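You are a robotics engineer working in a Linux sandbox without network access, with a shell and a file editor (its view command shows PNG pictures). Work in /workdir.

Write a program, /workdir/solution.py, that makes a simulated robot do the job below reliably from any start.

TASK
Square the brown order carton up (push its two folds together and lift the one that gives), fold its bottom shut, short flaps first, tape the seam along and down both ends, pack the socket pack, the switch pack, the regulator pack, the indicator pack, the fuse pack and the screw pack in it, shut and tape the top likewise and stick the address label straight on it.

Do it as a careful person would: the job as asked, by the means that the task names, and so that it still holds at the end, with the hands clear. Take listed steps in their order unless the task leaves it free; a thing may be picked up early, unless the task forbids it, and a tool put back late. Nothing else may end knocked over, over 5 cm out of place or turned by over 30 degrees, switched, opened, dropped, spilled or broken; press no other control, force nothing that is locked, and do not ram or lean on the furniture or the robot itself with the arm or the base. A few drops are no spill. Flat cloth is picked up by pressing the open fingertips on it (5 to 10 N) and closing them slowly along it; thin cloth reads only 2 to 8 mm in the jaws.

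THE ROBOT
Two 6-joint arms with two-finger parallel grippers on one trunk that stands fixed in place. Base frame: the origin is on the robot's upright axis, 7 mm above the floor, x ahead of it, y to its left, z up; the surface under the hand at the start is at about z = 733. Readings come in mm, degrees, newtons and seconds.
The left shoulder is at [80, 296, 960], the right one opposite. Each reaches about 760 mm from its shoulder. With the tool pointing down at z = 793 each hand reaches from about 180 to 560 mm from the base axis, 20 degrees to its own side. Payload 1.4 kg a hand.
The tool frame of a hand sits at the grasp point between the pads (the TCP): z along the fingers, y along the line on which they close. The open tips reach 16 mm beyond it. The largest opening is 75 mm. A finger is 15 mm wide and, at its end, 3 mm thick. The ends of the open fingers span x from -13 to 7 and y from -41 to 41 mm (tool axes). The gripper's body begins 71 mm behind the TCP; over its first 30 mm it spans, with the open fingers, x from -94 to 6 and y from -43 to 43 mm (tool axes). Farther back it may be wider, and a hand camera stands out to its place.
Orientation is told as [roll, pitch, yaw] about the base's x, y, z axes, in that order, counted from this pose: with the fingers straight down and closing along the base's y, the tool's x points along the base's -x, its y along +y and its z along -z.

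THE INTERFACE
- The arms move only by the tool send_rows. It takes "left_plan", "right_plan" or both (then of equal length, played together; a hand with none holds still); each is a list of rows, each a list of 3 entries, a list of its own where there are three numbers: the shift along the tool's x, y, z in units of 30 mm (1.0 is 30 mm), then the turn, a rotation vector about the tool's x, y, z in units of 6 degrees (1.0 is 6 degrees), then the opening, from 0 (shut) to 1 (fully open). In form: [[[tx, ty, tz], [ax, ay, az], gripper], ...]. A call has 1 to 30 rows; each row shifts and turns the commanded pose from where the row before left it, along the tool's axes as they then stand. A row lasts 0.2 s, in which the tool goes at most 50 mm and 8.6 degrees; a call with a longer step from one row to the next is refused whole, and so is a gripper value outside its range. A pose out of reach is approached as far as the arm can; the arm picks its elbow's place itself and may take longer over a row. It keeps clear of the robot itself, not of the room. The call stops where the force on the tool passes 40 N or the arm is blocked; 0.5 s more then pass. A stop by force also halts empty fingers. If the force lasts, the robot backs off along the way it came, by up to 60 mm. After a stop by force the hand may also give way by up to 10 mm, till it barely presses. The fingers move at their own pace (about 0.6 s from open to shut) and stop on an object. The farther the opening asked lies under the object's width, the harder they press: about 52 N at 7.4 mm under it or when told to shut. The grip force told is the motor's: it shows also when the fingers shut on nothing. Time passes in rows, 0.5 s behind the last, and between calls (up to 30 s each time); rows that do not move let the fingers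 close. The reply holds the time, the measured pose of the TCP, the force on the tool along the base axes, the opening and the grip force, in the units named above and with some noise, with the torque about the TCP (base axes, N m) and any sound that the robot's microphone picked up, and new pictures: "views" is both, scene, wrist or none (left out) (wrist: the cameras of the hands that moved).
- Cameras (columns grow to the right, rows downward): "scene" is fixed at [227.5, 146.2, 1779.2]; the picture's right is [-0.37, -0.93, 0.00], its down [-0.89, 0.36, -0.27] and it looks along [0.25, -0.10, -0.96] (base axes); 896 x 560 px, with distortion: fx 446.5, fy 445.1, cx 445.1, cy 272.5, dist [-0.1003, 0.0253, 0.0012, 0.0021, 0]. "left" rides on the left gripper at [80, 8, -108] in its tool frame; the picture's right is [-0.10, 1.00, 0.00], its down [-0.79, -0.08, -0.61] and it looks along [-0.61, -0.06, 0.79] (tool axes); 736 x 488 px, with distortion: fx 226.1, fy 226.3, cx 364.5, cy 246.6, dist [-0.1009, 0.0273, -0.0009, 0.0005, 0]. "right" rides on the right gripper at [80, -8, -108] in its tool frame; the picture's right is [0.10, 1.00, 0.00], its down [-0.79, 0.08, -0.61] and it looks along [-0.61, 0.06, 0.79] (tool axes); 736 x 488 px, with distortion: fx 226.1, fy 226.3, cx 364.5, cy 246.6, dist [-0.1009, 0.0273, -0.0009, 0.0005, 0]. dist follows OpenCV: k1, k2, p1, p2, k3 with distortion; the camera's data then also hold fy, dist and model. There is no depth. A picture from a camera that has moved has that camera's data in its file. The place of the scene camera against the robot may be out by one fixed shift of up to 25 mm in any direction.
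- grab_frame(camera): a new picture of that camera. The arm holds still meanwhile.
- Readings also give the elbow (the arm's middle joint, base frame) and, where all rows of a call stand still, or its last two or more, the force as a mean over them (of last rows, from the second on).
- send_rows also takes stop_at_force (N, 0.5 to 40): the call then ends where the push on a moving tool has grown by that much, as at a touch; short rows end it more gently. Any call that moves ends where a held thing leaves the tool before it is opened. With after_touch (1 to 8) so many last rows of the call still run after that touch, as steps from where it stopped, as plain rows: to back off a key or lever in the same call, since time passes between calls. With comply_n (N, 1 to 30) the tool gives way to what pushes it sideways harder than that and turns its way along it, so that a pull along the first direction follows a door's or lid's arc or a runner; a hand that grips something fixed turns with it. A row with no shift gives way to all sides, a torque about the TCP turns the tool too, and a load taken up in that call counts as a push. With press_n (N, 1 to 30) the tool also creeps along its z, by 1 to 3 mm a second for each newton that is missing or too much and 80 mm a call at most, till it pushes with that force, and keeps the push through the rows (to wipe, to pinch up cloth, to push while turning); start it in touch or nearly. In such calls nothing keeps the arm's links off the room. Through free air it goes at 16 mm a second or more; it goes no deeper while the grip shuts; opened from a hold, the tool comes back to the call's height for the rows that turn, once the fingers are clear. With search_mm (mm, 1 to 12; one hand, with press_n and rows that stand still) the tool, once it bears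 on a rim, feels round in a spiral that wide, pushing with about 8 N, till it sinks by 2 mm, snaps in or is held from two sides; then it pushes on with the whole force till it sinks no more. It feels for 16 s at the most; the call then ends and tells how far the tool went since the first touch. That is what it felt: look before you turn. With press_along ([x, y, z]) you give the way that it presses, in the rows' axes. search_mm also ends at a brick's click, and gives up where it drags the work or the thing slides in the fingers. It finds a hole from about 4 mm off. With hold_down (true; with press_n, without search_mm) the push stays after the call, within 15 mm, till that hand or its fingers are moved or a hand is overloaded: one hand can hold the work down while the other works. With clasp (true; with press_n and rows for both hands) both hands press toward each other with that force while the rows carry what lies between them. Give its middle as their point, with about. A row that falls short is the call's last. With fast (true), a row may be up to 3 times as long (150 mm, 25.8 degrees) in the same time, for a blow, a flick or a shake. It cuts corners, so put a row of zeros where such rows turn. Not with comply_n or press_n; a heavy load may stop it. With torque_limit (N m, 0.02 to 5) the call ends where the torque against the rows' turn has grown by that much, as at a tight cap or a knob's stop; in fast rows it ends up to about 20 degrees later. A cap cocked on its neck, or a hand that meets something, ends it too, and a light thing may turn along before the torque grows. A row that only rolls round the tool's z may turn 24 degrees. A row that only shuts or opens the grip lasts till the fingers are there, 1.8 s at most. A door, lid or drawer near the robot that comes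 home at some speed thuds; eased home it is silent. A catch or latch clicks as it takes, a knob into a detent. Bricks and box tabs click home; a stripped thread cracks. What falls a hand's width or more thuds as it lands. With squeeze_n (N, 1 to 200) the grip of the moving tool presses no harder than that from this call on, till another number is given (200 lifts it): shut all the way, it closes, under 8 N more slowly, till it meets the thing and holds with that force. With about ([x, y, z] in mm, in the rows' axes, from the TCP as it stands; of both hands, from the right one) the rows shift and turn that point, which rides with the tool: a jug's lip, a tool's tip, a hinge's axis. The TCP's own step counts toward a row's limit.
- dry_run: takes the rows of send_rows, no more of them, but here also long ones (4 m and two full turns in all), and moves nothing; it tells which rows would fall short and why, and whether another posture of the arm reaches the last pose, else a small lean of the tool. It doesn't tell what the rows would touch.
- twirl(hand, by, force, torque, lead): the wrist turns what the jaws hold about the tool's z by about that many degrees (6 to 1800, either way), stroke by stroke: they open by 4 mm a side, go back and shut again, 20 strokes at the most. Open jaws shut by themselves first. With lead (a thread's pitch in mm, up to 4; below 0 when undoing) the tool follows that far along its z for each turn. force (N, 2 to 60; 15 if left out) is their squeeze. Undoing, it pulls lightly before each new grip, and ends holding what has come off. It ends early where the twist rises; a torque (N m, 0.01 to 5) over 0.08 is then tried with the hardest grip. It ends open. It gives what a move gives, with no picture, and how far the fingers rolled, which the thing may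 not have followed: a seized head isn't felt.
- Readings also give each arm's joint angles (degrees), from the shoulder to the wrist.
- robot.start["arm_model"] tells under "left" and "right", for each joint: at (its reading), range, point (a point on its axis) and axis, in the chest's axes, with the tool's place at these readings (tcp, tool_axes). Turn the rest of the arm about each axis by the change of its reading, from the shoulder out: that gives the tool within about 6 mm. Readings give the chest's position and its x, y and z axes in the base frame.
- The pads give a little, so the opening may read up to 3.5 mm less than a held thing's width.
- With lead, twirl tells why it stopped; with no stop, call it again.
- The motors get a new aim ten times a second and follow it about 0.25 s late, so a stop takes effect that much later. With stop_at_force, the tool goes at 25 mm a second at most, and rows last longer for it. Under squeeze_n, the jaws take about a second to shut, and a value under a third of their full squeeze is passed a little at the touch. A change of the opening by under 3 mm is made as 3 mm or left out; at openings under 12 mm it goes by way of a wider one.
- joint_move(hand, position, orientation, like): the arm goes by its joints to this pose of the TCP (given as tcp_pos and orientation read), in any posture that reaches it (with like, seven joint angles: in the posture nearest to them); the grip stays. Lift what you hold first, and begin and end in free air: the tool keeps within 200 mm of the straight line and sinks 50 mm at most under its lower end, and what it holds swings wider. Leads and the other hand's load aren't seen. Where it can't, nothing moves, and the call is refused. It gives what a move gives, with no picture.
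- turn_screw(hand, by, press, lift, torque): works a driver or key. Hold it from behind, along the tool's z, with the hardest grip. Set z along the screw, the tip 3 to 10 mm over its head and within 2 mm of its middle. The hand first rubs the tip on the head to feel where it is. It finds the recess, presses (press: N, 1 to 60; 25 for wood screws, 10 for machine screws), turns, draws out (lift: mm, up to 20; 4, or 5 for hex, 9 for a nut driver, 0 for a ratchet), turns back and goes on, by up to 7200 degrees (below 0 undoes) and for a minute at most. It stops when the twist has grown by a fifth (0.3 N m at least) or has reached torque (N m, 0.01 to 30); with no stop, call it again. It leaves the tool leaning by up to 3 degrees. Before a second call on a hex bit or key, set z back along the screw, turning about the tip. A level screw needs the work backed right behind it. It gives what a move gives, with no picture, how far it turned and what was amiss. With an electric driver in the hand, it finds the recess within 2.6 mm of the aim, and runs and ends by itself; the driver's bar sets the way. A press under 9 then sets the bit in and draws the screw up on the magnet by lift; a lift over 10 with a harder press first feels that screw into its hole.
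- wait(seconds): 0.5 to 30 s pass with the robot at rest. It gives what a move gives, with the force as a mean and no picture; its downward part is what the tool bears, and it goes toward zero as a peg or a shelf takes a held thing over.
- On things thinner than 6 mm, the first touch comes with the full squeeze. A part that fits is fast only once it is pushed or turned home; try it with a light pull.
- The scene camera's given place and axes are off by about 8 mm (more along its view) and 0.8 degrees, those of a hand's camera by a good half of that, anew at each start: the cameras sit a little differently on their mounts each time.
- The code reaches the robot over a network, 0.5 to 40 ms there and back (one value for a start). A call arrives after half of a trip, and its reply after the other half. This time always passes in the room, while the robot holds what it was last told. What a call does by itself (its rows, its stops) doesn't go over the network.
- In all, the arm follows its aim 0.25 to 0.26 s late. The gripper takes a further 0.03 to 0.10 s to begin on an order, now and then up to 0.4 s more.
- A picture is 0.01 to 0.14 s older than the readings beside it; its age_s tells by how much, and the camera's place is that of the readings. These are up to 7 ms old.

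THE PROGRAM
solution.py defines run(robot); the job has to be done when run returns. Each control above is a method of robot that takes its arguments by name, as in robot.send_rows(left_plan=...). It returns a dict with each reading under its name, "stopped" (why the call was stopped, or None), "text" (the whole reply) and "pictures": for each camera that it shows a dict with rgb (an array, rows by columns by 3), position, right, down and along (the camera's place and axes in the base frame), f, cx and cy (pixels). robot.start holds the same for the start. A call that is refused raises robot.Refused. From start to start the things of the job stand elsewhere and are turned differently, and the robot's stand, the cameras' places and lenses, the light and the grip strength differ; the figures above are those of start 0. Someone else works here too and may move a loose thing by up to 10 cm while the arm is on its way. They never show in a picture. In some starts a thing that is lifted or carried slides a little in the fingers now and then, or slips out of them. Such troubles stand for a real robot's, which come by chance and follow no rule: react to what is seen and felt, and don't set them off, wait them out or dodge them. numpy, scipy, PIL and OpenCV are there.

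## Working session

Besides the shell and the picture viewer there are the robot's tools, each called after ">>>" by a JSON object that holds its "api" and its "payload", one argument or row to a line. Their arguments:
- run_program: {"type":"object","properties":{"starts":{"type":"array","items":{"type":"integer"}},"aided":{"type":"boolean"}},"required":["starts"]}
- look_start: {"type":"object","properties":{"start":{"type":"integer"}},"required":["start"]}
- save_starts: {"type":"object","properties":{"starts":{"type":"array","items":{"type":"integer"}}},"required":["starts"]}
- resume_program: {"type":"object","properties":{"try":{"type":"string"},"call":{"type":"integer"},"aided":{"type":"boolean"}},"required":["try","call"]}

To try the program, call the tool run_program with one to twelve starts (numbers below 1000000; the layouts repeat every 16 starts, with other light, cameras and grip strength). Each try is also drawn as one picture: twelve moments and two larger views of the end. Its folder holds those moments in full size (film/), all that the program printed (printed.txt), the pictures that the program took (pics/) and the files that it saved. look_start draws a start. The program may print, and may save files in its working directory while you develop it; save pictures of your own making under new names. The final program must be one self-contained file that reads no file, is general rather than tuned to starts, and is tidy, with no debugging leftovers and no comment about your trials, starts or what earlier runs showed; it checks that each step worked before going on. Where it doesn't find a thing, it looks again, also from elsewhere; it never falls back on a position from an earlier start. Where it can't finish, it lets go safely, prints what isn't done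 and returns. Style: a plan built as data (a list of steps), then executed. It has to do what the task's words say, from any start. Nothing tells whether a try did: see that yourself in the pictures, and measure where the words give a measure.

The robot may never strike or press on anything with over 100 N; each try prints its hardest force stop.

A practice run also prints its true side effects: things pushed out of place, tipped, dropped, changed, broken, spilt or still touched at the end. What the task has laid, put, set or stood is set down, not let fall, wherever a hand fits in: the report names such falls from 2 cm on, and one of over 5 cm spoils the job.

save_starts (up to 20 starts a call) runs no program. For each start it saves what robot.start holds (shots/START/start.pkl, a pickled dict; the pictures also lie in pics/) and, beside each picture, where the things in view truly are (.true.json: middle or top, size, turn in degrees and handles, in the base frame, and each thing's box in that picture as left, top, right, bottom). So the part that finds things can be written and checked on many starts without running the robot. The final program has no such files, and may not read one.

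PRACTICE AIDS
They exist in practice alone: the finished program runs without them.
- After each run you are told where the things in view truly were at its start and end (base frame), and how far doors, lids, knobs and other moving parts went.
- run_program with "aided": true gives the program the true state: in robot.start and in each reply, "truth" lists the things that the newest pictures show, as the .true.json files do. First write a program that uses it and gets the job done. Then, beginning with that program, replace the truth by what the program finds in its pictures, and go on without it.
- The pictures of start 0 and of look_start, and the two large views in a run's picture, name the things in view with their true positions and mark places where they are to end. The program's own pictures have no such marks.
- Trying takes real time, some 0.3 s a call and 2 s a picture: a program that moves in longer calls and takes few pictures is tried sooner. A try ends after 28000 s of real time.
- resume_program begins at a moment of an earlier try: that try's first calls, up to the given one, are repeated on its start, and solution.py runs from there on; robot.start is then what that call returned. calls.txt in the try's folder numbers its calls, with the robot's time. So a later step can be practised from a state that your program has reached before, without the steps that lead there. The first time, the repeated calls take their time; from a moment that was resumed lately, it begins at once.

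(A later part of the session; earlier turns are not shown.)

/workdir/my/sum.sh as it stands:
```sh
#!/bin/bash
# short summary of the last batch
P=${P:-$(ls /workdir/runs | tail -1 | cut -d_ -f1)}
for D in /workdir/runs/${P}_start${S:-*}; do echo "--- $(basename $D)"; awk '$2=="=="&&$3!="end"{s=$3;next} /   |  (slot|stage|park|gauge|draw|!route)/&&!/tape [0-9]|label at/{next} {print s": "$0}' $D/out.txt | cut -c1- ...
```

>>> {"api": "run_program", "payload": {
  "starts": [191,193,196,199,200,201,202,203,204,205,206,207],
  "aided": true
}}

```text
start 191: the program ran to its end; ended at 1454 s after 634 calls; force stops 0; side effects: none; picture: runs/114_start191/film.png
truly, at the start (base frame, mm): brown order carton middle [382.0, 189.0, 744.0], turned -46.0 degrees; socket pack middle [372.0, 440.0, 764.0], turned -16.0 degrees; brown order carton inside top [348.0, 156.0, 821.0], turned -46.0 degrees; switch pack middle [262.0, 466.0, 764.0], turned 74.0 degrees; regulator pack middle [414.0, 578.0, 763.0], turned -13.0 degrees; indicator pack middle [479.0, 477.0, 756.0], turned 143.0 degrees; fuse pack middle [529.0, 336.0, 758.0], turned 17.0 degrees; screw pack middle [584.0, 464.0, 757.0], turned 50.0 degrees; address label middle [469.0, -323.0, 817.0], turned -95.0 degrees; brown order carton left wall middle [357.0, 214.0, 750.0], turned to 2.0 degrees (shut 90.0, open 0.0); brown order carton left bottom flap middle [295.0, 153.0, 750.0], turned to 0.0 degrees (shut 90.0, open 0.0); brown order carton left top flap middle [420.0, 275.0, 750.0], turned to 0.0 degrees (shut 90.0, open 0.0); brown order carton front bottom flap middle [317.0, 125.0, 744.0], turned to 0.0 degrees (shut 90.0, open 0.0); brown order carton back bottom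 flap middle [421.0, 18.0, 753.0], turned to 0.0 degrees (shut 90.0, open 0.0); brown order carton front top flap middle [447.0, 253.0, 744.0], turned to 0.0 degrees (shut 90.0, open 0.0); brown order carton back wall middle [487.0, 82.0, 753.0], turned to 178.0 degrees (shut 90.0, open 0.0)
truly, at the end (base frame, mm): brown order carton middle [505.0, 132.0, 797.0], turned -90.0 degrees; address label middle [454.0, 139.0, 852.0], turned 0.0 degrees; brown order carton left top flap middle [430.0, 203.0, 845.0], turned to 92.3 degrees (shut 90.0, open 0.0); brown order carton left wall middle [428.0, 241.0, 797.0], turned to 87.4 degrees (shut 90.0, open 0.0); label feeder middle [496.0, -325.0, 780.0], turned -95.0 degrees; brown order carton back top flap middle [390.0, 126.0, 850.0], turned to 90.2 degrees (shut 90.0, open 0.0); brown order carton front top flap middle [467.0, 132.0, 850.0], turned to 90.3 degrees (shut 90.0, open 0.0); brown order carton back wall middle [351.0, 126.0, 797.0], turned to 92.6 degrees (shut 90.0, open 0.0); brown order carton right top flap middle [426.0, 55.0, 846.0], turned to 91.1 degrees (shut 90.0, open 0.0); brown order carton right wall middle [428.0, 17.0, 797.0], turned to 87.4 degrees (shut 90.0, open 0.0); red tape gun middle [532.0, -100.0, 771.0], turned 17.0 degrees
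truly, parts that move: brown order carton left wall turns from 90 (shut) to 0 (open) degrees: 2 at the start, 2 to 135 on the way, 87.4 at the end; brown order carton left bottom flap turns from 90 (shut) to 0 (open) degrees: 0 at the start, 0 to 154.3 on the way, 89.7 at the end; brown order carton left top flap turns from 90 (shut) to 0 (open) degrees: 0 at the start, -1.5 to 152.2 on the way, 92.3 at the end; brown order carton front bottom flap turns from 90 (shut) to 0 (open) degrees: 0 at the start, 0 to 90.4 on the way, 90 at the end; brown order carton back bottom flap turns from 90 (shut) to 0 (open) degrees: 0 at the start, 0 to 90.4 on the way, 90 at the end; brown order carton front top flap turns from 90 (shut) to 0 (open) degrees: 0 at the start, -0.2 to 90.4 on the way, 90.3 at the end; brown order carton back wall turns from 90 (shut) to 0 (open) degrees: 178 at the start, 45 to 178 on the way, 92.6 at the end; brown order carton back top flap turns from 90 (shut) to 0 (open) degrees: 0 at the start, 0 to 90.3 on the way, 90.2 at the end

start 193: the program ran to its end; ended at 1560 s after 667 calls; force stops 0; side effects: none; picture: runs/114_start193/film.png
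truly, at the start (base frame, mm): brown order carton middle [482.0, 87.0, 745.0], turned -107.0 degrees; socket pack middle [334.0, 183.0, 765.0], turned -130.0 degrees; brown order carton inside top [437.0, 101.0, 822.0], turned -107.0 degrees; switch pack middle [494.0, 296.0, 765.0], turned -165.0 degrees; regulator pack middle [672.0, 69.0, 764.0], turned 118.0 degrees; indicator pack middle [610.0, 266.0, 757.0], turned -176.0 degrees; fuse pack middle [698.0, 334.0, 759.0], turned 173.0 degrees; screw pack middle [688.0, -26.0, 758.0], turned -125.0 degrees; address label middle [605.0, -518.0, 818.0], turned -98.0 degrees; brown order carton back bottom flap middle [350.0, -29.0, 754.0], turned to 0.0 degrees (shut 90.0, open 0.0); brown order carton back wall middle [438.0, -56.0, 754.0], turned to 178.0 degrees (shut 90.0, open 0.0); brown order carton front bottom flap middle [394.0, 114.0, 745.0], turned to 0.0 degrees (shut 90.0, open 0.0); brown order carton left bottom flap middle [408.0, 146.0, 751.0], turned to 0.0 degrees (shut 90.0, open 0.0); brown order carton back top flap middle [525.0, -83.0, 754.0], turned to 0.0 degrees (shut 90.0, open 0.0); brown order carton left wall middle [492.0, 121.0, 751.0], turned to 2.0 degrees (shut 90.0, open 0.0); brown order carton front top flap middle [569.0, 60.0, 745.0], turned to 0.0 degrees (shut 90.0, open 0.0)
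truly, at the end (base frame, mm): brown order carton middle [488.0, 0.0, 798.0], turned -96.0 degrees; address label middle [436.0, 13.0, 853.0], turned -5.0 degrees; red tape gun middle [480.0, -351.0, 772.0], turned 2.0 degrees; brown order carton right top flap middle [402.0, -68.0, 846.0], turned to 92.2 degrees (shut 90.0, open 0.0); brown order carton right wall middle [400.0, -107.0, 798.0], turned to 87.4 degrees (shut 90.0, open 0.0); brown order carton left top flap middle [420.0, 78.0, 847.0], turned to 90.2 degrees (shut 90.0, open 0.0); brown order carton left wall middle [422.0, 116.0, 798.0], turned to 87.4 degrees (shut 90.0, open 0.0); label feeder middle [631.0, -522.0, 781.0], turned -98.0 degrees; brown order carton back top flap middle [372.0, 5.0, 851.0], turned to 90.2 degrees (shut 90.0, open 0.0); brown order carton front top flap middle [450.0, 4.0, 851.0], turned to 90.3 degrees (shut 90.0, open 0.0); brown order carton back wall middle [334.0, 9.0, 798.0], turned to 92.6 degrees (shut 90.0, open 0.0)
truly, parts that move: brown order carton back bottom flap turns from 90 (shut) to 0 (open) degrees: 0 at the start, 0 to 90.4 on the way, 90 at the end; brown order carton back wall turns from 90 (shut) to 0 (open) degrees: 178 at the start, 45 to 178 on the way, 92.6 at the end; brown order carton front bottom flap turns from 90 (shut) to 0 (open) degrees: 0 at the start, 0 to 90.4 on the way, 90 at the end; brown order carton left bottom flap turns from 90 (shut) to 0 (open) degrees: 0 at the start, 0 to 152.4 on the way, 89.7 at the end; brown order carton back top flap turns from 90 (shut) to 0 (open) degrees: 0 at the start, 0 to 90.4 on the way, 90.2 at the end; brown order carton left wall turns from 90 (shut) to 0 (open) degrees: 2 at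 the start, 2 to 135 on the way, 87.4 at the end; brown order carton front top flap turns from 90 (shut) to 0 (open) degrees: 0 at the start, 0 to 90.3 on the way, 90.3 at the end; brown order carton right bottom flap turns from 90 (shut) to 0 (open) degrees: -0 at the start, -0 to 153.4 on the way, 89.7 at the end

start 196: the program ran to its end; ended at 1407 s after 594 calls; force stops 1, the hardest at 40 N; side effects: none; picture: runs/114_start196/film.png
truly, at the start (base frame, mm): socket pack middle [414.0, 599.0, 770.0], turned -114.0 degrees; brown order carton inside top [517.0, 253.0, 827.0], turned -163.0 degrees; switch pack middle [410.0, 461.0, 770.0], turned -144.0 degrees; regulator pack middle [407.0, 361.0, 769.0], turned -30.0 degrees; indicator pack middle [584.0, 443.0, 762.0], turned -123.0 degrees; fuse pack middle [288.0, 394.0, 764.0], turned 74.0 degrees; screw pack middle [615.0, 565.0, 763.0], turned 155.0 degrees; address label middle [543.0, -354.0, 823.0], turned -100.0 degrees; brown order carton back bottom flap middle [360.0, 253.0, 759.0], turned to 0.0 degrees (shut 90.0, open 0.0); brown order carton right top flap middle [378.0, 71.0, 753.0], turned to -0.0 degrees (shut 90.0, open 0.0); brown order carton right bottom flap middle [328.0, 239.0, 753.0], turned to -0.0 degrees (shut 90.0, open 0.0); brown order carton back top flap middle [413.0, 77.0, 759.0], turned to 0.0 degrees (shut 90.0, open 0.0); brown order carton right wall middle [353.0, 155.0, 753.0], turned to 2.0 degrees (shut 90.0, open 0.0); brown order carton back wall middle [386.0, 165.0, 759.0], turned to 178.0 degrees (shut 90.0, open 0.0); brown order carton front bottom flap middle [504.0, 295.0, 750.0], turned to 0.0 degrees (shut 90.0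, open 0.0); brown order carton left bottom flap middle [539.0, 302.0, 756.0], turned to 0.0 degrees (shut 90.0, open 0.0)
truly, at the end (base frame, mm): brown order carton middle [499.0, 80.0, 803.0], turned -93.0 degrees; address label middle [450.0, 93.0, 858.0], turned -2.0 degrees; brown order carton left top flap middle [427.0, 154.0, 851.0], turned to 91.8 degrees (shut 90.0, open 0.0); brown order carton left wall middle [427.0, 192.0, 803.0], turned to 87.4 degrees (shut 90.0, open 0.0); label feeder middle [569.0, -358.0, 786.0], turned -100.0 degrees; brown order carton back top flap middle [383.0, 79.0, 856.0], turned to 90.2 degrees (shut 90.0, open 0.0); brown order carton front top flap middle [461.0, 82.0, 856.0], turned to 90.3 degrees (shut 90.0, open 0.0); red tape gun middle [515.0, -144.0, 777.0], turned 4.0 degrees; brown order carton back wall middle [345.0, 81.0, 803.0], turned to 92.6 degrees (shut 90.0, open 0.0); brown order carton right top flap middle [417.0, 7.0, 852.0], turned to 91.3 degrees (shut 90.0, open 0.0); brown order carton right wall middle [417.0, -31.0, 803.0], turned to 87.4 degrees (shut 90.0, open 0.0)
truly, parts that move: brown order carton back bottom flap turns from 90 (shut) to 0 (open) degrees: 0 at the start, 0 to 90.4 on the way, 90 at the end; brown order carton right top flap turns from 90 (shut) to 0 (open) degrees: -0 at the start, -0 to 150.7 on the way, 91.3 at the end; brown order carton right bottom flap turns from 90 (shut) to 0 (open) degrees: -0 at the start, -0 to 151.7 on the way, 89.7 at the end; brown order carton back top flap turns from 90 (shut) to 0 (open) degrees: 0 at the start, 0 to 90.4 on the way, 90.2 at the end; brown order carton right wall turns from 90 (shut) to 0 (open) degrees: 2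 at the start, 2 to 91.1 on the way, 87.4 at the end; brown order carton back wall turns from 90 (shut) to 0 (open) degrees: 178 at the start, 45 to 178 on the way, 92.6 at the end; brown order carton front bottom flap turns from 90 (shut) to 0 (open) degrees: 0 at the start, 0 to 90.4 on the way, 90 at the end; brown order carton left bottom flap turns from 90 (shut) to 0 (open) degrees: 0 at the start, 0 to 151.5 on the way, 89.7 at the end

start 199: the program ran to its end; ended at 1335 s after 555 calls; force stops 0; side effects: none; picture: runs/114_start199/film.png
truly, at the start (base frame, mm): brown order carton middle [314.0, 146.0, 734.0], turned -55.0 degrees; socket pack middle [158.0, 512.0, 754.0], turned -73.0 degrees; brown order carton inside top [276.0, 119.0, 811.0], turned -55.0 degrees; switch pack middle [406.0, 405.0, 754.0], turned -135.0 degrees; regulator pack middle [310.0, 585.0, 753.0], turned 178.0 degrees; indicator pack middle [225.0, 329.0, 746.0], turned -134.0 degrees; fuse pack middle [532.0, 191.0, 748.0], turned 92.0 degrees; screw pack middle [502.0, 482.0, 747.0], turned 4.0 degrees; address label middle [589.0, -313.0, 808.0], turned -112.0 degrees; brown order carton back bottom flap middle [327.0, -29.0, 743.0], turned to 0.0 degrees (shut 90.0, open 0.0); brown order carton front bottom flap middle [240.0, 93.0, 734.0], turned to 0.0 degrees (shut 90.0, open 0.0); brown order carton left bottom flap middle [222.0, 124.0, 741.0], turned to 0.0 degrees (shut 90.0, open 0.0); brown order carton back wall middle [401.0, 24.0, 743.0], turned to 178.0 degrees (shut 90.0, open 0.0); brown order carton left wall middle [294.0, 175.0, 741.0], turned to 2.0 degrees (shut 90.0, open 0.0); brown order carton back top flap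 middle [475.0, 77.0, 743.0], turned to 0.0 degrees (shut 90.0, open 0.0); brown order carton front top flap middle [389.0, 199.0, 734.0], turned to 0.0 degrees (shut 90.0, open 0.0)
truly, at the end (base frame, mm): brown order carton middle [487.0, 111.0, 787.0], turned -97.0 degrees; address label middle [434.0, 118.0, 842.0], turned -8.0 degrees; brown order carton left top flap middle [421.0, 190.0, 835.0], turned to 92.4 degrees (shut 90.0, open 0.0); brown order carton left wall middle [424.0, 228.0, 787.0], turned to 87.4 degrees (shut 90.0, open 0.0); brown order carton back top flap middle [371.0, 119.0, 840.0], turned to 90.2 degrees (shut 90.0, open 0.0); brown order carton front top flap middle [449.0, 116.0, 840.0], turned to 90.1 degrees (shut 90.0, open 0.0); brown order carton back wall middle [334.0, 123.0, 787.0], turned to 92.6 degrees (shut 90.0, open 0.0); label feeder middle [613.0, -323.0, 770.0], turned -112.0 degrees; brown order carton right top flap middle [400.0, 44.0, 836.0], turned to 91.6 degrees (shut 90.0, open 0.0); red tape gun middle [492.0, -119.0, 761.0], turned 6.0 degrees; carton leaflet middle [727.0, 180.0, 865.0], turned -82.0 degrees; brown order carton right wall middle [396.0, 6.0, 787.0], turned to 87.4 degrees (shut 90.0, open 0.0)
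truly, parts that move: brown order carton back bottom flap turns from 90 (shut) to 0 (open) degrees: 0 at the start, 0 to 90.4 on the way, 90 at the end; brown order carton front bottom flap turns from 90 (shut) to 0 (open) degrees: 0 at the start, 0 to 90.4 on the way, 90 at the end; brown order carton left bottom flap turns from 90 (shut) to 0 (open) degrees: 0 at the start, 0 to 151.1 on the way, 89.7 at the end; brown order carton back wall turns from 90 (shut) to 0 (open) degrees: 178 at the start, 45 to 178 on the way, 92.6 at the end; brown order carton left wall turns from 90 (shut) to 0 (open) degrees: 2 at the start, 2 to 135 on the way, 87.4 at the end; brown order carton back top flap turns from 90 (shut) to 0 (open) degrees: 0 at the start, 0 to 90.4 on the way, 90.2 at the end; brown order carton front top flap turns from 90 (shut) to 0 (open) degrees: 0 at the start, 0 to 90.4 on the way, 90.1 at the end; brown order carton left top flap turns from 90 (shut) to 0 (open) degrees: 0 at the start, -1.5 to 152.4 on the way, 92.4 at the end

start 200: the program ran to its end; ended at 1372 s after 591 calls; force stops 0; side effects: none; picture: runs/114_start200/film.png
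truly, at the start (base frame, mm): brown order carton middle [393.0, 168.0, 751.0], turned -67.0 degrees; socket pack middle [450.0, 486.0, 771.0], turned -56.0 degrees; brown order carton inside top [349.0, 149.0, 827.0], turned -67.0 degrees; switch pack middle [317.0, 369.0, 771.0], turned -98.0 degrees; regulator pack middle [627.0, 375.0, 770.0], turned -23.0 degrees; indicator pack middle [718.0, 209.0, 763.0], turned 36.0 degrees; fuse pack middle [604.0, 243.0, 765.0], turned -67.0 degrees; screw pack middle [532.0, 324.0, 764.0], turned 2.0 degrees; address label middle [369.0, -438.0, 824.0], turned -90.0 degrees; brown order carton back bottom flap middle [368.0, -6.0, 760.0], turned to 0.0 degrees (shut 90.0, open 0.0); brown order carton left wall middle [379.0, 200.0, 757.0], turned to 2.0 degrees (shut 90.0, open 0.0); brown order carton left bottom flap middle [298.0, 165.0, 757.0], turned to 0.0 degrees (shut 90.0, open 0.0); brown order carton front bottom flap middle [309.0, 132.0, 751.0], turned to 0.0 degrees (shut 90.0, open 0.0); brown order carton left top flap middle [459.0, 235.0, 757.0], turned to 0.0 degrees (shut 90.0, open 0.0); brown order carton back wall middle [452.0, 30.0, 760.0], turned to 178.0 degrees (shut 90.0, open 0.0); brown order carton front top flap middle [476.0, 204.0, 751.0], turned to 0.0 degrees (shut 90.0, open 0.0)
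truly, at the end (base frame, mm): brown order carton middle [487.0, 2.0, 804.0], turned -95.0 degrees; address label middle [438.0, 10.0, 859.0], turned -4.0 degrees; label feeder middle [395.0, -439.0, 786.0], turned -90.0 degrees; red tape gun middle [410.0, -264.0, 778.0], turned -13.0 degrees; brown order carton left top flap middle [418.0, 78.0, 851.0], turned to 92.7 degrees (shut 90.0, open 0.0); brown order carton left wall middle [419.0, 116.0, 804.0], turned to 87.4 degrees (shut 90.0, open 0.0); brown order carton right top flap middle [403.0, -68.0, 853.0], turned to 90.4 degrees (shut 90.0, open 0.0); brown order carton right wall middle [401.0, -107.0, 804.0], turned to 87.4 degrees (shut 90.0, open 0.0); brown order carton back top flap middle [372.0, 5.0, 857.0], turned to 90.2 degrees (shut 90.0, open 0.0); brown order carton front top flap middle [449.0, 5.0, 857.0], turned to 90.1 degrees (shut 90.0, open 0.0); brown order carton back wall middle [334.0, 8.0, 804.0], turned to 92.6 degrees (shut 90.0, open 0.0)
truly, parts that move: brown order carton back bottom flap turns from 90 (shut) to 0 (open) degrees: 0 at the start, 0 to 90.4 on the way, 90 at the end; brown order carton left wall turns from 90 (shut) to 0 (open) degrees: 2 at the start, 2 to 135 on the way, 87.4 at the end; brown order carton left bottom flap turns from 90 (shut) to 0 (open) degrees: 0 at the start, 0 to 150.5 on the way, 89.7 at the end; brown order carton front bottom flap turns from 90 (shut) to 0 (open) degrees: 0 at the start, 0 to 90.4 on the way, 90 at the end; brown order carton left top flap turns from 90 (shut) to 0 (open) degrees: 0 at the start, -1.5 to 153 on the way, 92.7 at the end; brown order carton back wall turns from 90 (shut) to 0 (open) degrees: 178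 at the start, 45 to 178 on the way, 92.6 at the end; brown order carton front top flap turns from 90 (shut) to 0 (open) degrees: 0 at the start, 0 to 90.4 on the way, 90.1 at the end; brown order carton right bottom flap turns from 90 (shut) to 0 (open) degrees: -0 at the start, -0 to 150.5 on the way, 89.7 at the end

start 201: the program ran to its end; ended at 1385 s after 585 calls; force stops 0; side effects: none; picture: runs/114_start201/film.png
truly, at the start (base frame, mm): brown order carton middle [393.0, 2.0, 735.0], turned -93.0 degrees; socket pack middle [305.0, 208.0, 755.0], turned -88.0 degrees; brown order carton inside top [346.0, 5.0, 811.0], turned -93.0 degrees; switch pack middle [317.0, 401.0, 755.0], turned 124.0 degrees; regulator pack middle [598.0, 79.0, 754.0], turned 57.0 degrees; indicator pack middle [490.0, 281.0, 747.0], turned 145.0 degrees; fuse pack middle [420.0, 174.0, 749.0], turned -61.0 degrees; screw pack middle [608.0, 161.0, 748.0], turned -24.0 degrees; address label middle [438.0, -506.0, 808.0], turned -93.0 degrees; brown order carton back bottom flap middle [293.0, -142.0, 744.0], turned to 0.0 degrees (shut 90.0, open 0.0); brown order carton front bottom flap middle [302.0, 7.0, 735.0], turned to 0.0 degrees (shut 90.0, open 0.0); brown order carton back wall middle [384.0, -148.0, 744.0], turned to 178.0 degrees (shut 90.0, open 0.0); brown order carton left bottom flap middle [308.0, 42.0, 741.0], turned to 0.0 degrees (shut 90.0, open 0.0); brown order carton left wall middle [395.0, 37.0, 741.0], turned to 2.0 degrees (shut 90.0, open 0.0); brown order carton back top flap middle [475.0, -153.0, 744.0], turned to 0.0 degrees (shut 90.0, open 0.0); brown order carton front top flap middle [484.0, -3.0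, 735.0], turned to 0.0 degrees (shut 90.0, open 0.0)
truly, at the end (base frame, mm): brown order carton middle [491.0, 1.0, 788.0], turned -96.0 degrees; address label middle [441.0, 6.0, 844.0], turned -5.0 degrees; red tape gun middle [375.0, -352.0, 762.0], turned -3.0 degrees; label feeder middle [464.0, -508.0, 770.0], turned -93.0 degrees; brown order carton left top flap middle [424.0, 79.0, 837.0], turned to 90.9 degrees (shut 90.0, open 0.0); brown order carton left wall middle [426.0, 117.0, 788.0], turned to 87.4 degrees (shut 90.0, open 0.0); brown order carton right top flap middle [405.0, -67.0, 836.0], turned to 92.2 degrees (shut 90.0, open 0.0); brown order carton right wall middle [402.0, -105.0, 788.0], turned to 87.4 degrees (shut 90.0, open 0.0); brown order carton back top flap middle [376.0, 7.0, 841.0], turned to 90.2 degrees (shut 90.0, open 0.0); brown order carton front top flap middle [453.0, 5.0, 841.0], turned to 90.2 degrees (shut 90.0, open 0.0); brown order carton back wall middle [338.0, 11.0, 788.0], turned to 92.6 degrees (shut 90.0, open 0.0)
truly, parts that move: brown order carton back bottom flap turns from 90 (shut) to 0 (open) degrees: 0 at the start, 0 to 90.4 on the way, 90 at the end; brown order carton front bottom flap turns from 90 (shut) to 0 (open) degrees: 0 at the start, 0 to 90.3 on the way, 90 at the end; brown order carton back wall turns from 90 (shut) to 0 (open) degrees: 178 at the start, 45 to 178 on the way, 92.6 at the end; brown order carton left bottom flap turns from 90 (shut) to 0 (open) degrees: 0 at the start, 0 to 149.9 on the way, 89.7 at the end; brown order carton left wall turns from 90 (shut) to 0 (open) degrees: 2 at the start, 2 to 135 on the way, 87.4 at the end; brown order carton back top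 flap turns from 90 (shut) to 0 (open) degrees: 0 at the start, 0 to 90.4 on the way, 90.2 at the end; brown order carton front top flap turns from 90 (shut) to 0 (open) degrees: 0 at the start, 0 to 90.3 on the way, 90.2 at the end; brown order carton left top flap turns from 90 (shut) to 0 (open) degrees: 0 at the start, 0 to 150.3 on the way, 90.9 at the end

start 202: the program ran to its end; ended at 1426 s after 616 calls; force stops 0; side effects: none; picture: runs/114_start202/film.png
truly, at the start (base frame, mm): brown order carton middle [489.0, 69.0, 736.0], turned -88.0 degrees; socket pack middle [602.0, 272.0, 756.0], turned 158.0 degrees; brown order carton inside top [442.0, 67.0, 813.0], turned -88.0 degrees; switch pack middle [410.0, 289.0, 756.0], turned -162.0 degrees; regulator pack middle [705.0, 265.0, 755.0], turned -99.0 degrees; indicator pack middle [496.0, 355.0, 748.0], turned 168.0 degrees; fuse pack middle [696.0, 123.0, 750.0], turned -18.0 degrees; screw pack middle [704.0, 338.0, 749.0], turned 59.0 degrees; address label middle [525.0, -463.0, 810.0], turned -125.0 degrees; brown order carton back bottom flap middle [404.0, -84.0, 745.0], turned to 0.0 degrees (shut 90.0, open 0.0); brown order carton left bottom flap middle [400.0, 101.0, 743.0], turned to 0.0 degrees (shut 90.0, open 0.0); brown order carton right bottom flap middle [409.0, -119.0, 739.0], turned to -0.0 degrees (shut 90.0, open 0.0); brown order carton front bottom flap middle [397.0, 66.0, 736.0], turned to 0.0 degrees (shut 90.0, open 0.0); brown order carton left wall middle [487.0, 104.0, 743.0], turned to 2.0 degrees (shut 90.0, open 0.0); brown order carton back wall middle [495.0, -81.0, 745.0], turned to 178.0 degrees (shut 90.0, open 0.0);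 brown order carton right wall middle [496.0, -116.0, 739.0], turned to 2.0 degrees (shut 90.0, open 0.0)
truly, at the end (base frame, mm): brown order carton middle [485.0, 0.0, 789.0], turned -96.0 degrees; address label middle [432.0, 2.0, 844.0], turned -6.0 degrees; label feeder middle [547.0, -478.0, 772.0], turned -125.0 degrees; brown order carton left top flap middle [418.0, 78.0, 839.0], turned to 90.0 degrees (shut 90.0, open 0.0); brown order carton left wall middle [421.0, 116.0, 789.0], turned to 87.4 degrees (shut 90.0, open 0.0); brown order carton right top flap middle [399.0, -68.0, 837.0], turned to 92.5 degrees (shut 90.0, open 0.0); brown order carton right wall middle [397.0, -106.0, 789.0], turned to 87.4 degrees (shut 90.0, open 0.0); red tape gun middle [588.0, -281.0, 763.0], turned 0.0 degrees; brown order carton back top flap middle [370.0, 6.0, 842.0], turned to 90.3 degrees (shut 90.0, open 0.0); brown order carton front top flap middle [447.0, 4.0, 842.0], turned to 90.3 degrees (shut 90.0, open 0.0); brown order carton back wall middle [332.0, 10.0, 789.0], turned to 92.6 degrees (shut 90.0, open 0.0)
truly, parts that move: brown order carton back bottom flap turns from 90 (shut) to 0 (open) degrees: 0 at the start, 0 to 90.3 on the way, 90 at the end; brown order carton left bottom flap turns from 90 (shut) to 0 (open) degrees: 0 at the start, 0 to 152.5 on the way, 89.7 at the end; brown order carton right bottom flap turns from 90 (shut) to 0 (open) degrees: -0 at the start, -0 to 149.8 on the way, 89.7 at the end; brown order carton front bottom flap turns from 90 (shut) to 0 (open) degrees: 0 at the start, 0 to 90.4 on the way, 90 at the end; brown order carton left wall turns from 90 (shut) to 0 (open) degrees: 2 at the start, 2 to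 135 on the way, 87.4 at the end; brown order carton back wall turns from 90 (shut) to 0 (open) degrees: 178 at the start, 45 to 178 on the way, 92.6 at the end; brown order carton right wall turns from 90 (shut) to 0 (open) degrees: 2 at the start, 2 to 135 on the way, 87.4 at the end; brown order carton left top flap turns from 90 (shut) to 0 (open) degrees: 0 at the start, 0 to 147.8 on the way, 90 at the end

start 203: the program ran to its end; ended at 1405 s after 587 calls; force stops 0; side effects: none; picture: runs/114_start203/film.png
truly, at the start (base frame, mm): brown order carton middle [533.0, 242.0, 749.0], turned -89.0 degrees; socket pack middle [505.0, 566.0, 769.0], turned -94.0 degrees; brown order carton inside top [486.0, 242.0, 826.0], turned -89.0 degrees; switch pack middle [381.0, 609.0, 769.0], turned 8.0 degrees; regulator pack middle [670.0, 584.0, 768.0], turned 17.0 degrees; indicator pack middle [366.0, 398.0, 761.0], turned -156.0 degrees; fuse pack middle [399.0, 498.0, 763.0], turned 171.0 degrees; screw pack middle [717.0, 488.0, 762.0], turned -83.0 degrees; address label middle [726.0, -303.0, 823.0], turned -110.0 degrees; brown order carton back bottom flap middle [443.0, 91.0, 758.0], turned to 0.0 degrees (shut 90.0, open 0.0); brown order carton right bottom flap middle [447.0, 56.0, 752.0], turned to -0.0 degrees (shut 90.0, open 0.0); brown order carton back wall middle [534.0, 92.0, 758.0], turned to 178.0 degrees (shut 90.0, open 0.0); brown order carton front bottom flap middle [442.0, 241.0, 749.0], turned to 0.0 degrees (shut 90.0, open 0.0); brown order carton left bottom flap middle [445.0, 277.0, 756.0], turned to 0.0 degrees (shut 90.0, open 0.0); brown order carton back top flap middle [626.0, 93.0,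 758.0], turned to 0.0 degrees (shut 90.0, open 0.0); red tape gun middle [611.0, -114.0, 776.0], turned 19.0 degrees
truly, at the end (base frame, mm): brown order carton middle [534.0, 82.0, 802.0], turned -92.0 degrees; address label middle [483.0, 83.0, 857.0], turned -1.0 degrees; brown order carton left top flap middle [461.0, 155.0, 851.0], turned to 91.0 degrees (shut 90.0, open 0.0); brown order carton left wall middle [461.0, 193.0, 802.0], turned to 87.4 degrees (shut 90.0, open 0.0); brown order carton back top flap middle [419.0, 79.0, 855.0], turned to 90.2 degrees (shut 90.0, open 0.0); brown order carton front top flap middle [496.0, 83.0, 855.0], turned to 90.3 degrees (shut 90.0, open 0.0); brown order carton back wall middle [381.0, 80.0, 802.0], turned to 92.6 degrees (shut 90.0, open 0.0); brown order carton right top flap middle [454.0, 8.0, 850.0], turned to 92.4 degrees (shut 90.0, open 0.0); brown order carton right wall middle [454.0, -30.0, 802.0], turned to 87.4 degrees (shut 90.0, open 0.0); red tape gun middle [612.0, -113.0, 776.0], turned 20.0 degrees; label feeder middle [750.0, -312.0, 785.0], turned -110.0 degrees
truly, parts that move: brown order carton back bottom flap turns from 90 (shut) to 0 (open) degrees: 0 at the start, 0 to 90.3 on the way, 90 at the end; brown order carton right bottom flap turns from 90 (shut) to 0 (open) degrees: -0 at the start, -0 to 149.5 on the way, 89.7 at the end; brown order carton back wall turns from 90 (shut) to 0 (open) degrees: 178 at the start, 45 to 178 on the way, 92.6 at the end; brown order carton front bottom flap turns from 90 (shut) to 0 (open) degrees: 0 at the start, 0 to 90.4 on the way, 90 at the end; brown order carton left bottom flap turns from 90 (shut) to 0 (open) degrees: 0 at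 the start, 0 to 152.1 on the way, 89.7 at the end; brown order carton back top flap turns from 90 (shut) to 0 (open) degrees: 0 at the start, 0 to 90.4 on the way, 90.2 at the end; brown order carton left wall turns from 90 (shut) to 0 (open) degrees: 2 at the start, 2 to 135 on the way, 87.4 at the end; brown order carton left top flap turns from 90 (shut) to 0 (open) degrees: 0 at the start, -0.4 to 150.2 on the way, 91 at the end

start 204: the program ran to its end; ended at 1390 s after 581 calls; force stops 0; side effects: none; picture: runs/114_start204/film.png
truly, at the start (base frame, mm): brown order carton middle [356.0, 48.0, 746.0], turned -82.0 degrees; socket pack middle [352.0, 236.0, 766.0], turned 82.0 degrees; brown order carton inside top [310.0, 41.0, 823.0], turned -82.0 degrees; switch pack middle [345.0, 477.0, 766.0], turned -52.0 degrees; regulator pack middle [481.0, 269.0, 765.0], turned -144.0 degrees; indicator pack middle [505.0, 407.0, 758.0], turned 131.0 degrees; fuse pack middle [632.0, 131.0, 760.0], turned -121.0 degrees; screw pack middle [595.0, 282.0, 759.0], turned 53.0 degrees; address label middle [628.0, -435.0, 819.0], turned -87.0 degrees; brown order carton front bottom flap middle [266.0, 35.0, 746.0], turned to 0.0 degrees (shut 90.0, open 0.0); brown order carton left bottom flap middle [265.0, 71.0, 753.0], turned to 0.0 degrees (shut 90.0, open 0.0); brown order carton back bottom flap middle [286.0, -113.0, 755.0], turned to 0.0 degrees (shut 90.0, open 0.0); brown order carton left wall middle [352.0, 83.0, 753.0], turned to 2.0 degrees (shut 90.0, open 0.0); brown order carton back wall middle [377.0, -101.0, 755.0], turned to 178.0 degrees (shut 90.0, open 0.0); brown order carton front top flap middle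 [447.0, 60.0, 746.0], turned to 0.0 degrees (shut 90.0, open 0.0); brown order carton left top flap middle [438.0, 95.0, 753.0], turned to 0.0 degrees (shut 90.0, open 0.0)
truly, at the end (base frame, mm): brown order carton middle [483.0, 2.0, 799.0], turned -96.0 degrees; address label middle [433.0, 10.0, 854.0], turned -5.0 degrees; red tape gun middle [491.0, -251.0, 773.0], turned -4.0 degrees; brown order carton left top flap middle [415.0, 80.0, 848.0], turned to 90.8 degrees (shut 90.0, open 0.0); brown order carton left wall middle [417.0, 118.0, 799.0], turned to 87.4 degrees (shut 90.0, open 0.0); brown order carton right top flap middle [397.0, -66.0, 848.0], turned to 90.8 degrees (shut 90.0, open 0.0); brown order carton right wall middle [394.0, -104.0, 799.0], turned to 87.4 degrees (shut 90.0, open 0.0); label feeder middle [653.0, -433.0, 782.0], turned -87.0 degrees; brown order carton back top flap middle [367.0, 8.0, 852.0], turned to 90.2 degrees (shut 90.0, open 0.0); brown order carton front top flap middle [445.0, 6.0, 852.0], turned to 90.3 degrees (shut 90.0, open 0.0); brown order carton back wall middle [329.0, 12.0, 799.0], turned to 92.6 degrees (shut 90.0, open 0.0)
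truly, parts that move: brown order carton front bottom flap turns from 90 (shut) to 0 (open) degrees: 0 at the start, 0 to 90.3 on the way, 90 at the end; brown order carton left bottom flap turns from 90 (shut) to 0 (open) degrees: 0 at the start, 0 to 150 on the way, 89.7 at the end; brown order carton back bottom flap turns from 90 (shut) to 0 (open) degrees: 0 at the start, 0 to 90.4 on the way, 90 at the end; brown order carton left wall turns from 90 (shut) to 0 (open) degrees: 2 at the start, 2 to 135 on the way, 87.4 at the end; brown order carton back wall turns from 90 (shut) to 0 (open) degrees: 178 at the start, 45 to 178 on the way, 92.6 at the end; brown order carton front top flap turns from 90 (shut) to 0 (open) degrees: 0 at the start, 0 to 90.3 on the way, 90.3 at the end; brown order carton left top flap turns from 90 (shut) to 0 (open) degrees: 0 at the start, -1.5 to 150.1 on the way, 90.8 at the end; brown order carton back top flap turns from 90 (shut) to 0 (open) degrees: 0 at the start, 0 to 90.3 on the way, 90.2 at the end

start 205: the program ran to its end; ended at 1299 s after 551 calls; force stops 0; side effects: none; picture: runs/114_start205/film.png
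truly, at the start (base frame, mm): brown order carton middle [488.0, 120.0, 746.0], turned -68.0 degrees; socket pack middle [436.0, 344.0, 766.0], turned -138.0 degrees; brown order carton inside top [445.0, 102.0, 823.0], turned -68.0 degrees; switch pack middle [364.0, 438.0, 766.0], turned -46.0 degrees; regulator pack middle [443.0, 534.0, 765.0], turned 169.0 degrees; indicator pack middle [466.0, 441.0, 758.0], turned -59.0 degrees; fuse pack middle [709.0, 97.0, 760.0], turned 106.0 degrees; screw pack middle [559.0, 454.0, 759.0], turned 176.0 degrees; address label middle [536.0, -347.0, 819.0], turned -81.0 degrees; brown order carton front bottom flap middle [404.0, 86.0, 746.0], turned to 0.0 degrees (shut 90.0, open 0.0); brown order carton left bottom flap middle [394.0, 120.0, 752.0], turned to 0.0 degrees (shut 90.0, open 0.0); brown order carton back bottom flap middle [459.0, -53.0, 755.0], turned to 0.0 degrees (shut 90.0, open 0.0); brown order carton left wall middle [475.0, 152.0, 752.0], turned to 2.0 degrees (shut 90.0, open 0.0); brown order carton back wall middle [544.0, -20.0, 755.0], turned to 178.0 degrees (shut 90.0, open 0.0); brown order carton left top flap middle [557.0, 185.0, 752.0], turned to 0.0 degrees (shut 90.0, open 0.0); brown order carton front top flap middle [573.0, 154.0, 746.0], turned to 0.0 degrees (shut 90.0, open 0.0)
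truly, at the end (base frame, mm): brown order carton middle [503.0, 17.0, 799.0], turned -95.0 degrees; address label middle [449.0, 26.0, 854.0], turned -4.0 degrees; label feeder middle [561.0, -343.0, 782.0], turned -81.0 degrees; brown order carton left top flap middle [433.0, 94.0, 848.0], turned to 90.9 degrees (shut 90.0, open 0.0); brown order carton left wall middle [435.0, 132.0, 799.0], turned to 87.4 degrees (shut 90.0, open 0.0); brown order carton right top flap middle [418.0, -53.0, 848.0], turned to 90.3 degrees (shut 90.0, open 0.0); brown order carton right wall middle [416.0, -91.0, 799.0], turned to 87.4 degrees (shut 90.0, open 0.0); red tape gun middle [552.0, -184.0, 773.0], turned 3.0 degrees; brown order carton back top flap middle [387.0, 20.0, 852.0], turned to 90.2 degrees (shut 90.0, open 0.0); brown order carton front top flap middle [464.0, 21.0, 852.0], turned to 90.3 degrees (shut 90.0, open 0.0); brown order carton back wall middle [349.0, 24.0, 799.0], turned to 92.6 degrees (shut 90.0, open 0.0)
truly, parts that move: brown order carton front bottom flap turns from 90 (shut) to 0 (open) degrees: 0 at the start, 0 to 90.4 on the way, 90 at the end; brown order carton left bottom flap turns from 90 (shut) to 0 (open) degrees: 0 at the start, 0 to 150.3 on the way, 89.7 at the end; brown order carton back bottom flap turns from 90 (shut) to 0 (open) degrees: 0 at the start, 0 to 90.4 on the way, 90 at the end; brown order carton left wall turns from 90 (shut) to 0 (open) degrees: 2 at the start, 2 to 135 on the way, 87.4 at the end; brown order carton back wall turns from 90 (shut) to 0 (open) degrees: 178 at the start, 45 to 178 on the way, 92.6 at the end; brown order carton left top flap turns from 90 (shut) to 0 (open) degrees: 0 at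 the start, -1.5 to 150.2 on the way, 90.9 at the end; brown order carton front top flap turns from 90 (shut) to 0 (open) degrees: 0 at the start, -0.4 to 90.3 on the way, 90.3 at the end; brown order carton right bottom flap turns from 90 (shut) to 0 (open) degrees: -0 at the start, -0 to 150.5 on the way, 89.7 at the end

start 206: the program ran to its end; ended at 1441 s after 623 calls; force stops 0; side effects: none; picture: runs/114_start206/film.png
truly, at the start (base frame, mm): socket pack middle [414.0, 280.0, 766.0], turned -98.0 degrees; brown order carton inside top [402.0, 102.0, 822.0], turned -86.0 degrees; switch pack middle [490.0, 369.0, 766.0], turned -117.0 degrees; regulator pack middle [628.0, 290.0, 765.0], turned -155.0 degrees; indicator pack middle [432.0, 571.0, 758.0], turned -173.0 degrees; fuse pack middle [601.0, 383.0, 760.0], turned -119.0 degrees; screw pack middle [749.0, 438.0, 759.0], turned 49.0 degrees; address label middle [509.0, -388.0, 819.0], turned -107.0 degrees; brown order carton back bottom flap middle [369.0, -50.0, 755.0], turned to 0.0 degrees (shut 90.0, open 0.0); brown order carton front bottom flap middle [358.0, 99.0, 746.0], turned to 0.0 degrees (shut 90.0, open 0.0); brown order carton left bottom flap middle [359.0, 134.0, 752.0], turned to 0.0 degrees (shut 90.0, open 0.0); brown order carton back wall middle [460.0, -44.0, 755.0], turned to 178.0 degrees (shut 90.0, open 0.0); brown order carton left wall middle [447.0, 141.0, 752.0], turned to 2.0 degrees (shut 90.0, open 0.0); brown order carton back top flap middle [551.0, -37.0, 755.0], turned to 0.0 degrees (shut 90.0, open 0.0); brown order carton front top flap middle [540.0, 113.0, 746.0], turned to 0.0 degrees (shut 90.0, open 0.0); brown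 order carton left top flap middle [534.0, 147.0, 752.0], turned to 0.0 degrees (shut 90.0, open 0.0)
truly, at the end (base frame, mm): brown order carton middle [492.0, -4.0, 799.0], turned -95.0 degrees; address label middle [444.0, 1.0, 854.0], turned -5.0 degrees; label feeder middle [534.0, -395.0, 781.0], turned -107.0 degrees; brown order carton right top flap middle [408.0, -74.0, 847.0], turned to 91.9 degrees (shut 90.0, open 0.0); brown order carton left top flap middle [424.0, 73.0, 848.0], turned to 90.4 degrees (shut 90.0, open 0.0); brown order carton right wall middle [406.0, -112.0, 799.0], turned to 87.4 degrees (shut 90.0, open 0.0); brown order carton left wall middle [426.0, 111.0, 799.0], turned to 87.4 degrees (shut 90.0, open 0.0); red tape gun middle [572.0, -207.0, 773.0], turned 1.0 degrees; brown order carton back top flap middle [377.0, 0.0, 852.0], turned to 90.2 degrees (shut 90.0, open 0.0); brown order carton front top flap middle [454.0, -1.0, 852.0], turned to 90.3 degrees (shut 90.0, open 0.0); brown order carton back wall middle [339.0, 3.0, 799.0], turned to 92.6 degrees (shut 90.0, open 0.0)
truly, parts that move: brown order carton back bottom flap turns from 90 (shut) to 0 (open) degrees: 0 at the start, -1.5 to 90.3 on the way, 90 at the end; brown order carton front bottom flap turns from 90 (shut) to 0 (open) degrees: 0 at the start, -1.5 to 90.4 on the way, 90 at the end; brown order carton left bottom flap turns from 90 (shut) to 0 (open) degrees: 0 at the start, 0 to 150.3 on the way, 89.7 at the end; brown order carton back wall turns from 90 (shut) to 0 (open) degrees: 178 at the start, 45 to 178 on the way, 92.6 at the end; brown order carton left wall turns from 90 (shut) to 0 (open) degrees: 2 at the start, 2 to 135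 on the way, 87.4 at the end; brown order carton back top flap turns from 90 (shut) to 0 (open) degrees: 0 at the start, 0 to 90.4 on the way, 90.2 at the end; brown order carton front top flap turns from 90 (shut) to 0 (open) degrees: 0 at the start, 0 to 90.3 on the way, 90.3 at the end; brown order carton left top flap turns from 90 (shut) to 0 (open) degrees: 0 at the start, -0.6 to 149.2 on the way, 90.4 at the end

start 207: the program ran to its end; ended at 1330 s after 558 calls; force stops 0; side effects: none; picture: runs/114_start207/film.png
truly, at the start (base frame, mm): brown order carton middle [382.0, 189.0, 744.0], turned -46.0 degrees; socket pack middle [372.0, 440.0, 764.0], turned -16.0 degrees; brown order carton inside top [348.0, 156.0, 821.0], turned -46.0 degrees; switch pack middle [262.0, 466.0, 764.0], turned 74.0 degrees; regulator pack middle [414.0, 578.0, 763.0], turned -13.0 degrees; indicator pack middle [479.0, 477.0, 756.0], turned 143.0 degrees; fuse pack middle [529.0, 336.0, 758.0], turned 17.0 degrees; screw pack middle [584.0, 464.0, 757.0], turned 50.0 degrees; address label middle [469.0, -323.0, 817.0], turned -95.0 degrees; brown order carton front bottom flap middle [317.0, 125.0, 744.0], turned to 0.0 degrees (shut 90.0, open 0.0); brown order carton left bottom flap middle [295.0, 153.0, 750.0], turned to 0.0 degrees (shut 90.0, open 0.0); brown order carton back bottom flap middle [421.0, 18.0, 753.0], turned to 0.0 degrees (shut 90.0, open 0.0); brown order carton left wall middle [357.0, 214.0, 750.0], turned to 2.0 degrees (shut 90.0, open 0.0); brown order carton back wall middle [487.0, 82.0, 753.0], turned to 178.0 degrees (shut 90.0, open 0.0); brown order carton left top flap middle [420.0, 275.0, 750.0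], turned to 0.0 degrees (shut 90.0, open 0.0); brown order carton front top flap middle [447.0, 253.0, 744.0], turned to 0.0 degrees (shut 90.0, open 0.0)
truly, at the end (base frame, mm): brown order carton middle [506.0, 129.0, 797.0], turned -91.0 degrees; address label middle [458.0, 139.0, 852.0], turned -1.0 degrees; brown order carton left top flap middle [431.0, 200.0, 845.0], turned to 92.4 degrees (shut 90.0, open 0.0); brown order carton left wall middle [430.0, 238.0, 797.0], turned to 87.4 degrees (shut 90.0, open 0.0); label feeder middle [495.0, -325.0, 780.0], turned -95.0 degrees; brown order carton back top flap middle [390.0, 124.0, 850.0], turned to 90.2 degrees (shut 90.0, open 0.0); brown order carton front top flap middle [468.0, 129.0, 850.0], turned to 90.1 degrees (shut 90.0, open 0.0); brown order carton back wall middle [352.0, 124.0, 797.0], turned to 92.6 degrees (shut 90.0, open 0.0); brown order carton right top flap middle [426.0, 53.0, 846.0], turned to 90.6 degrees (shut 90.0, open 0.0); red tape gun middle [532.0, -97.0, 771.0], turned 17.0 degrees; brown order carton right wall middle [427.0, 15.0, 797.0], turned to 87.4 degrees (shut 90.0, open 0.0)
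truly, parts that move: brown order carton front bottom flap turns from 90 (shut) to 0 (open) degrees: 0 at the start, 0 to 90.4 on the way, 90 at the end; brown order carton left bottom flap turns from 90 (shut) to 0 (open) degrees: 0 at the start, 0 to 154 on the way, 89.7 at the end; brown order carton back bottom flap turns from 90 (shut) to 0 (open) degrees: 0 at the start, 0 to 90.3 on the way, 90 at the end; brown order carton left wall turns from 90 (shut) to 0 (open) degrees: 2 at the start, 2 to 135 on the way, 87.4 at the end; brown order carton back wall turns from 90 (shut) to 0 (open) degrees: 178 at the start, 45 to 178 on the way, 92.6 at the end; brown order carton left top flap turns from 90 (shut) to 0 (open) degrees: 0 at the start, -1.5 to 152.3 on the way, 92.4 at the end; brown order carton front top flap turns from 90 (shut) to 0 (open) degrees: 0 at the start, -0.5 to 90.4 on the way, 90.1 at the end; brown order carton back top flap turns from 90 (shut) to 0 (open) degrees: 0 at the start, 0 to 90.4 on the way, 90.2 at the end
```

```bash
cd /workdir && cp my/old/final113.py solution.py; N=16 W=110 bash my/sum.sh | grep -v "label at\|tape 1[789] [45] True\|== end"
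```

```text
--- 114_start191
25: 480    tape 18 4 False
25: 490 tape the top seam: the tape does not hold the flaps
--- 114_start193
16: 350 pack the switch pack: stopped in row 5 (left hand): the held thing left the tool; the commanded pose i
16: 366 pack the switch pack: the jaws closed to 1 mm on the switch pack
17: 412 pack the regulator pack: stopped in row 10 (left hand): the held thing left the tool; the commanded po
--- 114_start196
17: 316 pack the regulator pack: the regulator pack lies elsewhere now
28: 572 pinch the label: stopped in row 2 (right hand): the force on the tool passed its limit at 40 N (the re
--- 114_start199
--- 114_start200
16: 304 pack the switch pack: stopped in row 5 (left hand): the held thing left the tool; the commanded pose i
16: 328 pack the switch pack: a pose was out of reach
--- 114_start201
--- 114_start202
1: 45 move the tape gun aside: the jaws closed to 0 mm on the tape gun
--- 114_start203
4: 83 bring the packs within reach: the screw pack lies elsewhere now
--- 114_start204
16: 304 pack the switch pack: stopped in row 4 (left hand): the held thing left the tool; the commanded pose i
--- 114_start205
--- 114_start206
--- 114_start207
19: 324 pack the fuse pack: the fuse pack lies elsewhere now
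```

```bash
cd /workdir && cmp solution.py my/old/final113.py && echo same && diff -r src my/old/src113 && echo srcsame; wc -l solution.py; grep -n "DEV\|open(\|pickle\|truth" solution.py | head; grep -n "heard" src/*.py
```

```text
same
srcsame
2302 solution.py
src/b_arm.py:209:        self.robot, self.heard = robot, ""
src/b_arm.py:235:        self.heard += "".join(line for line in reply["text"].splitlines() if line.startswith("heard"))
src/g_carton.py:360:        """Rolls from stop to stop, and notes at each whether tape was heard to come off the roll."""
src/g_carton.py:372:            rips.append("rip" in job.heard)
src/g_carton.py:373:            job.heard = ""
src/g_carton.py:396:    job.heard, rips, wall = "", [], LONG + 13
src/g_carton.py:412:    silence, cut = np.diff(np.flatnonzero([True, *rips, True])).max(), "snap" in job.heard
```

```bash
cd /workdir && ls runs | tail -30; grep -n -i "snap" runs/114_start191/trace.txt | head -20; grep -n "tape " runs/114_start191/printed.txt | head
```

```text
111_start182
111_start183
111_start184
111_start185
111_start186
112_start176
113_start187
113_start188
113_start189
113_start190
113_start191
113_start192
113_start193
113_start194
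113_start195
113_start196
113_start197
113_start198
114_start191
114_start193
114_start196
114_start199
114_start200
114_start201
114_start202
114_start203
114_start204
114_start205
114_start206
114_start207
150:218   >> ['heard: snap']
345:483   >> ['heard: snap']
426:569   >> ['heard: snap']
```

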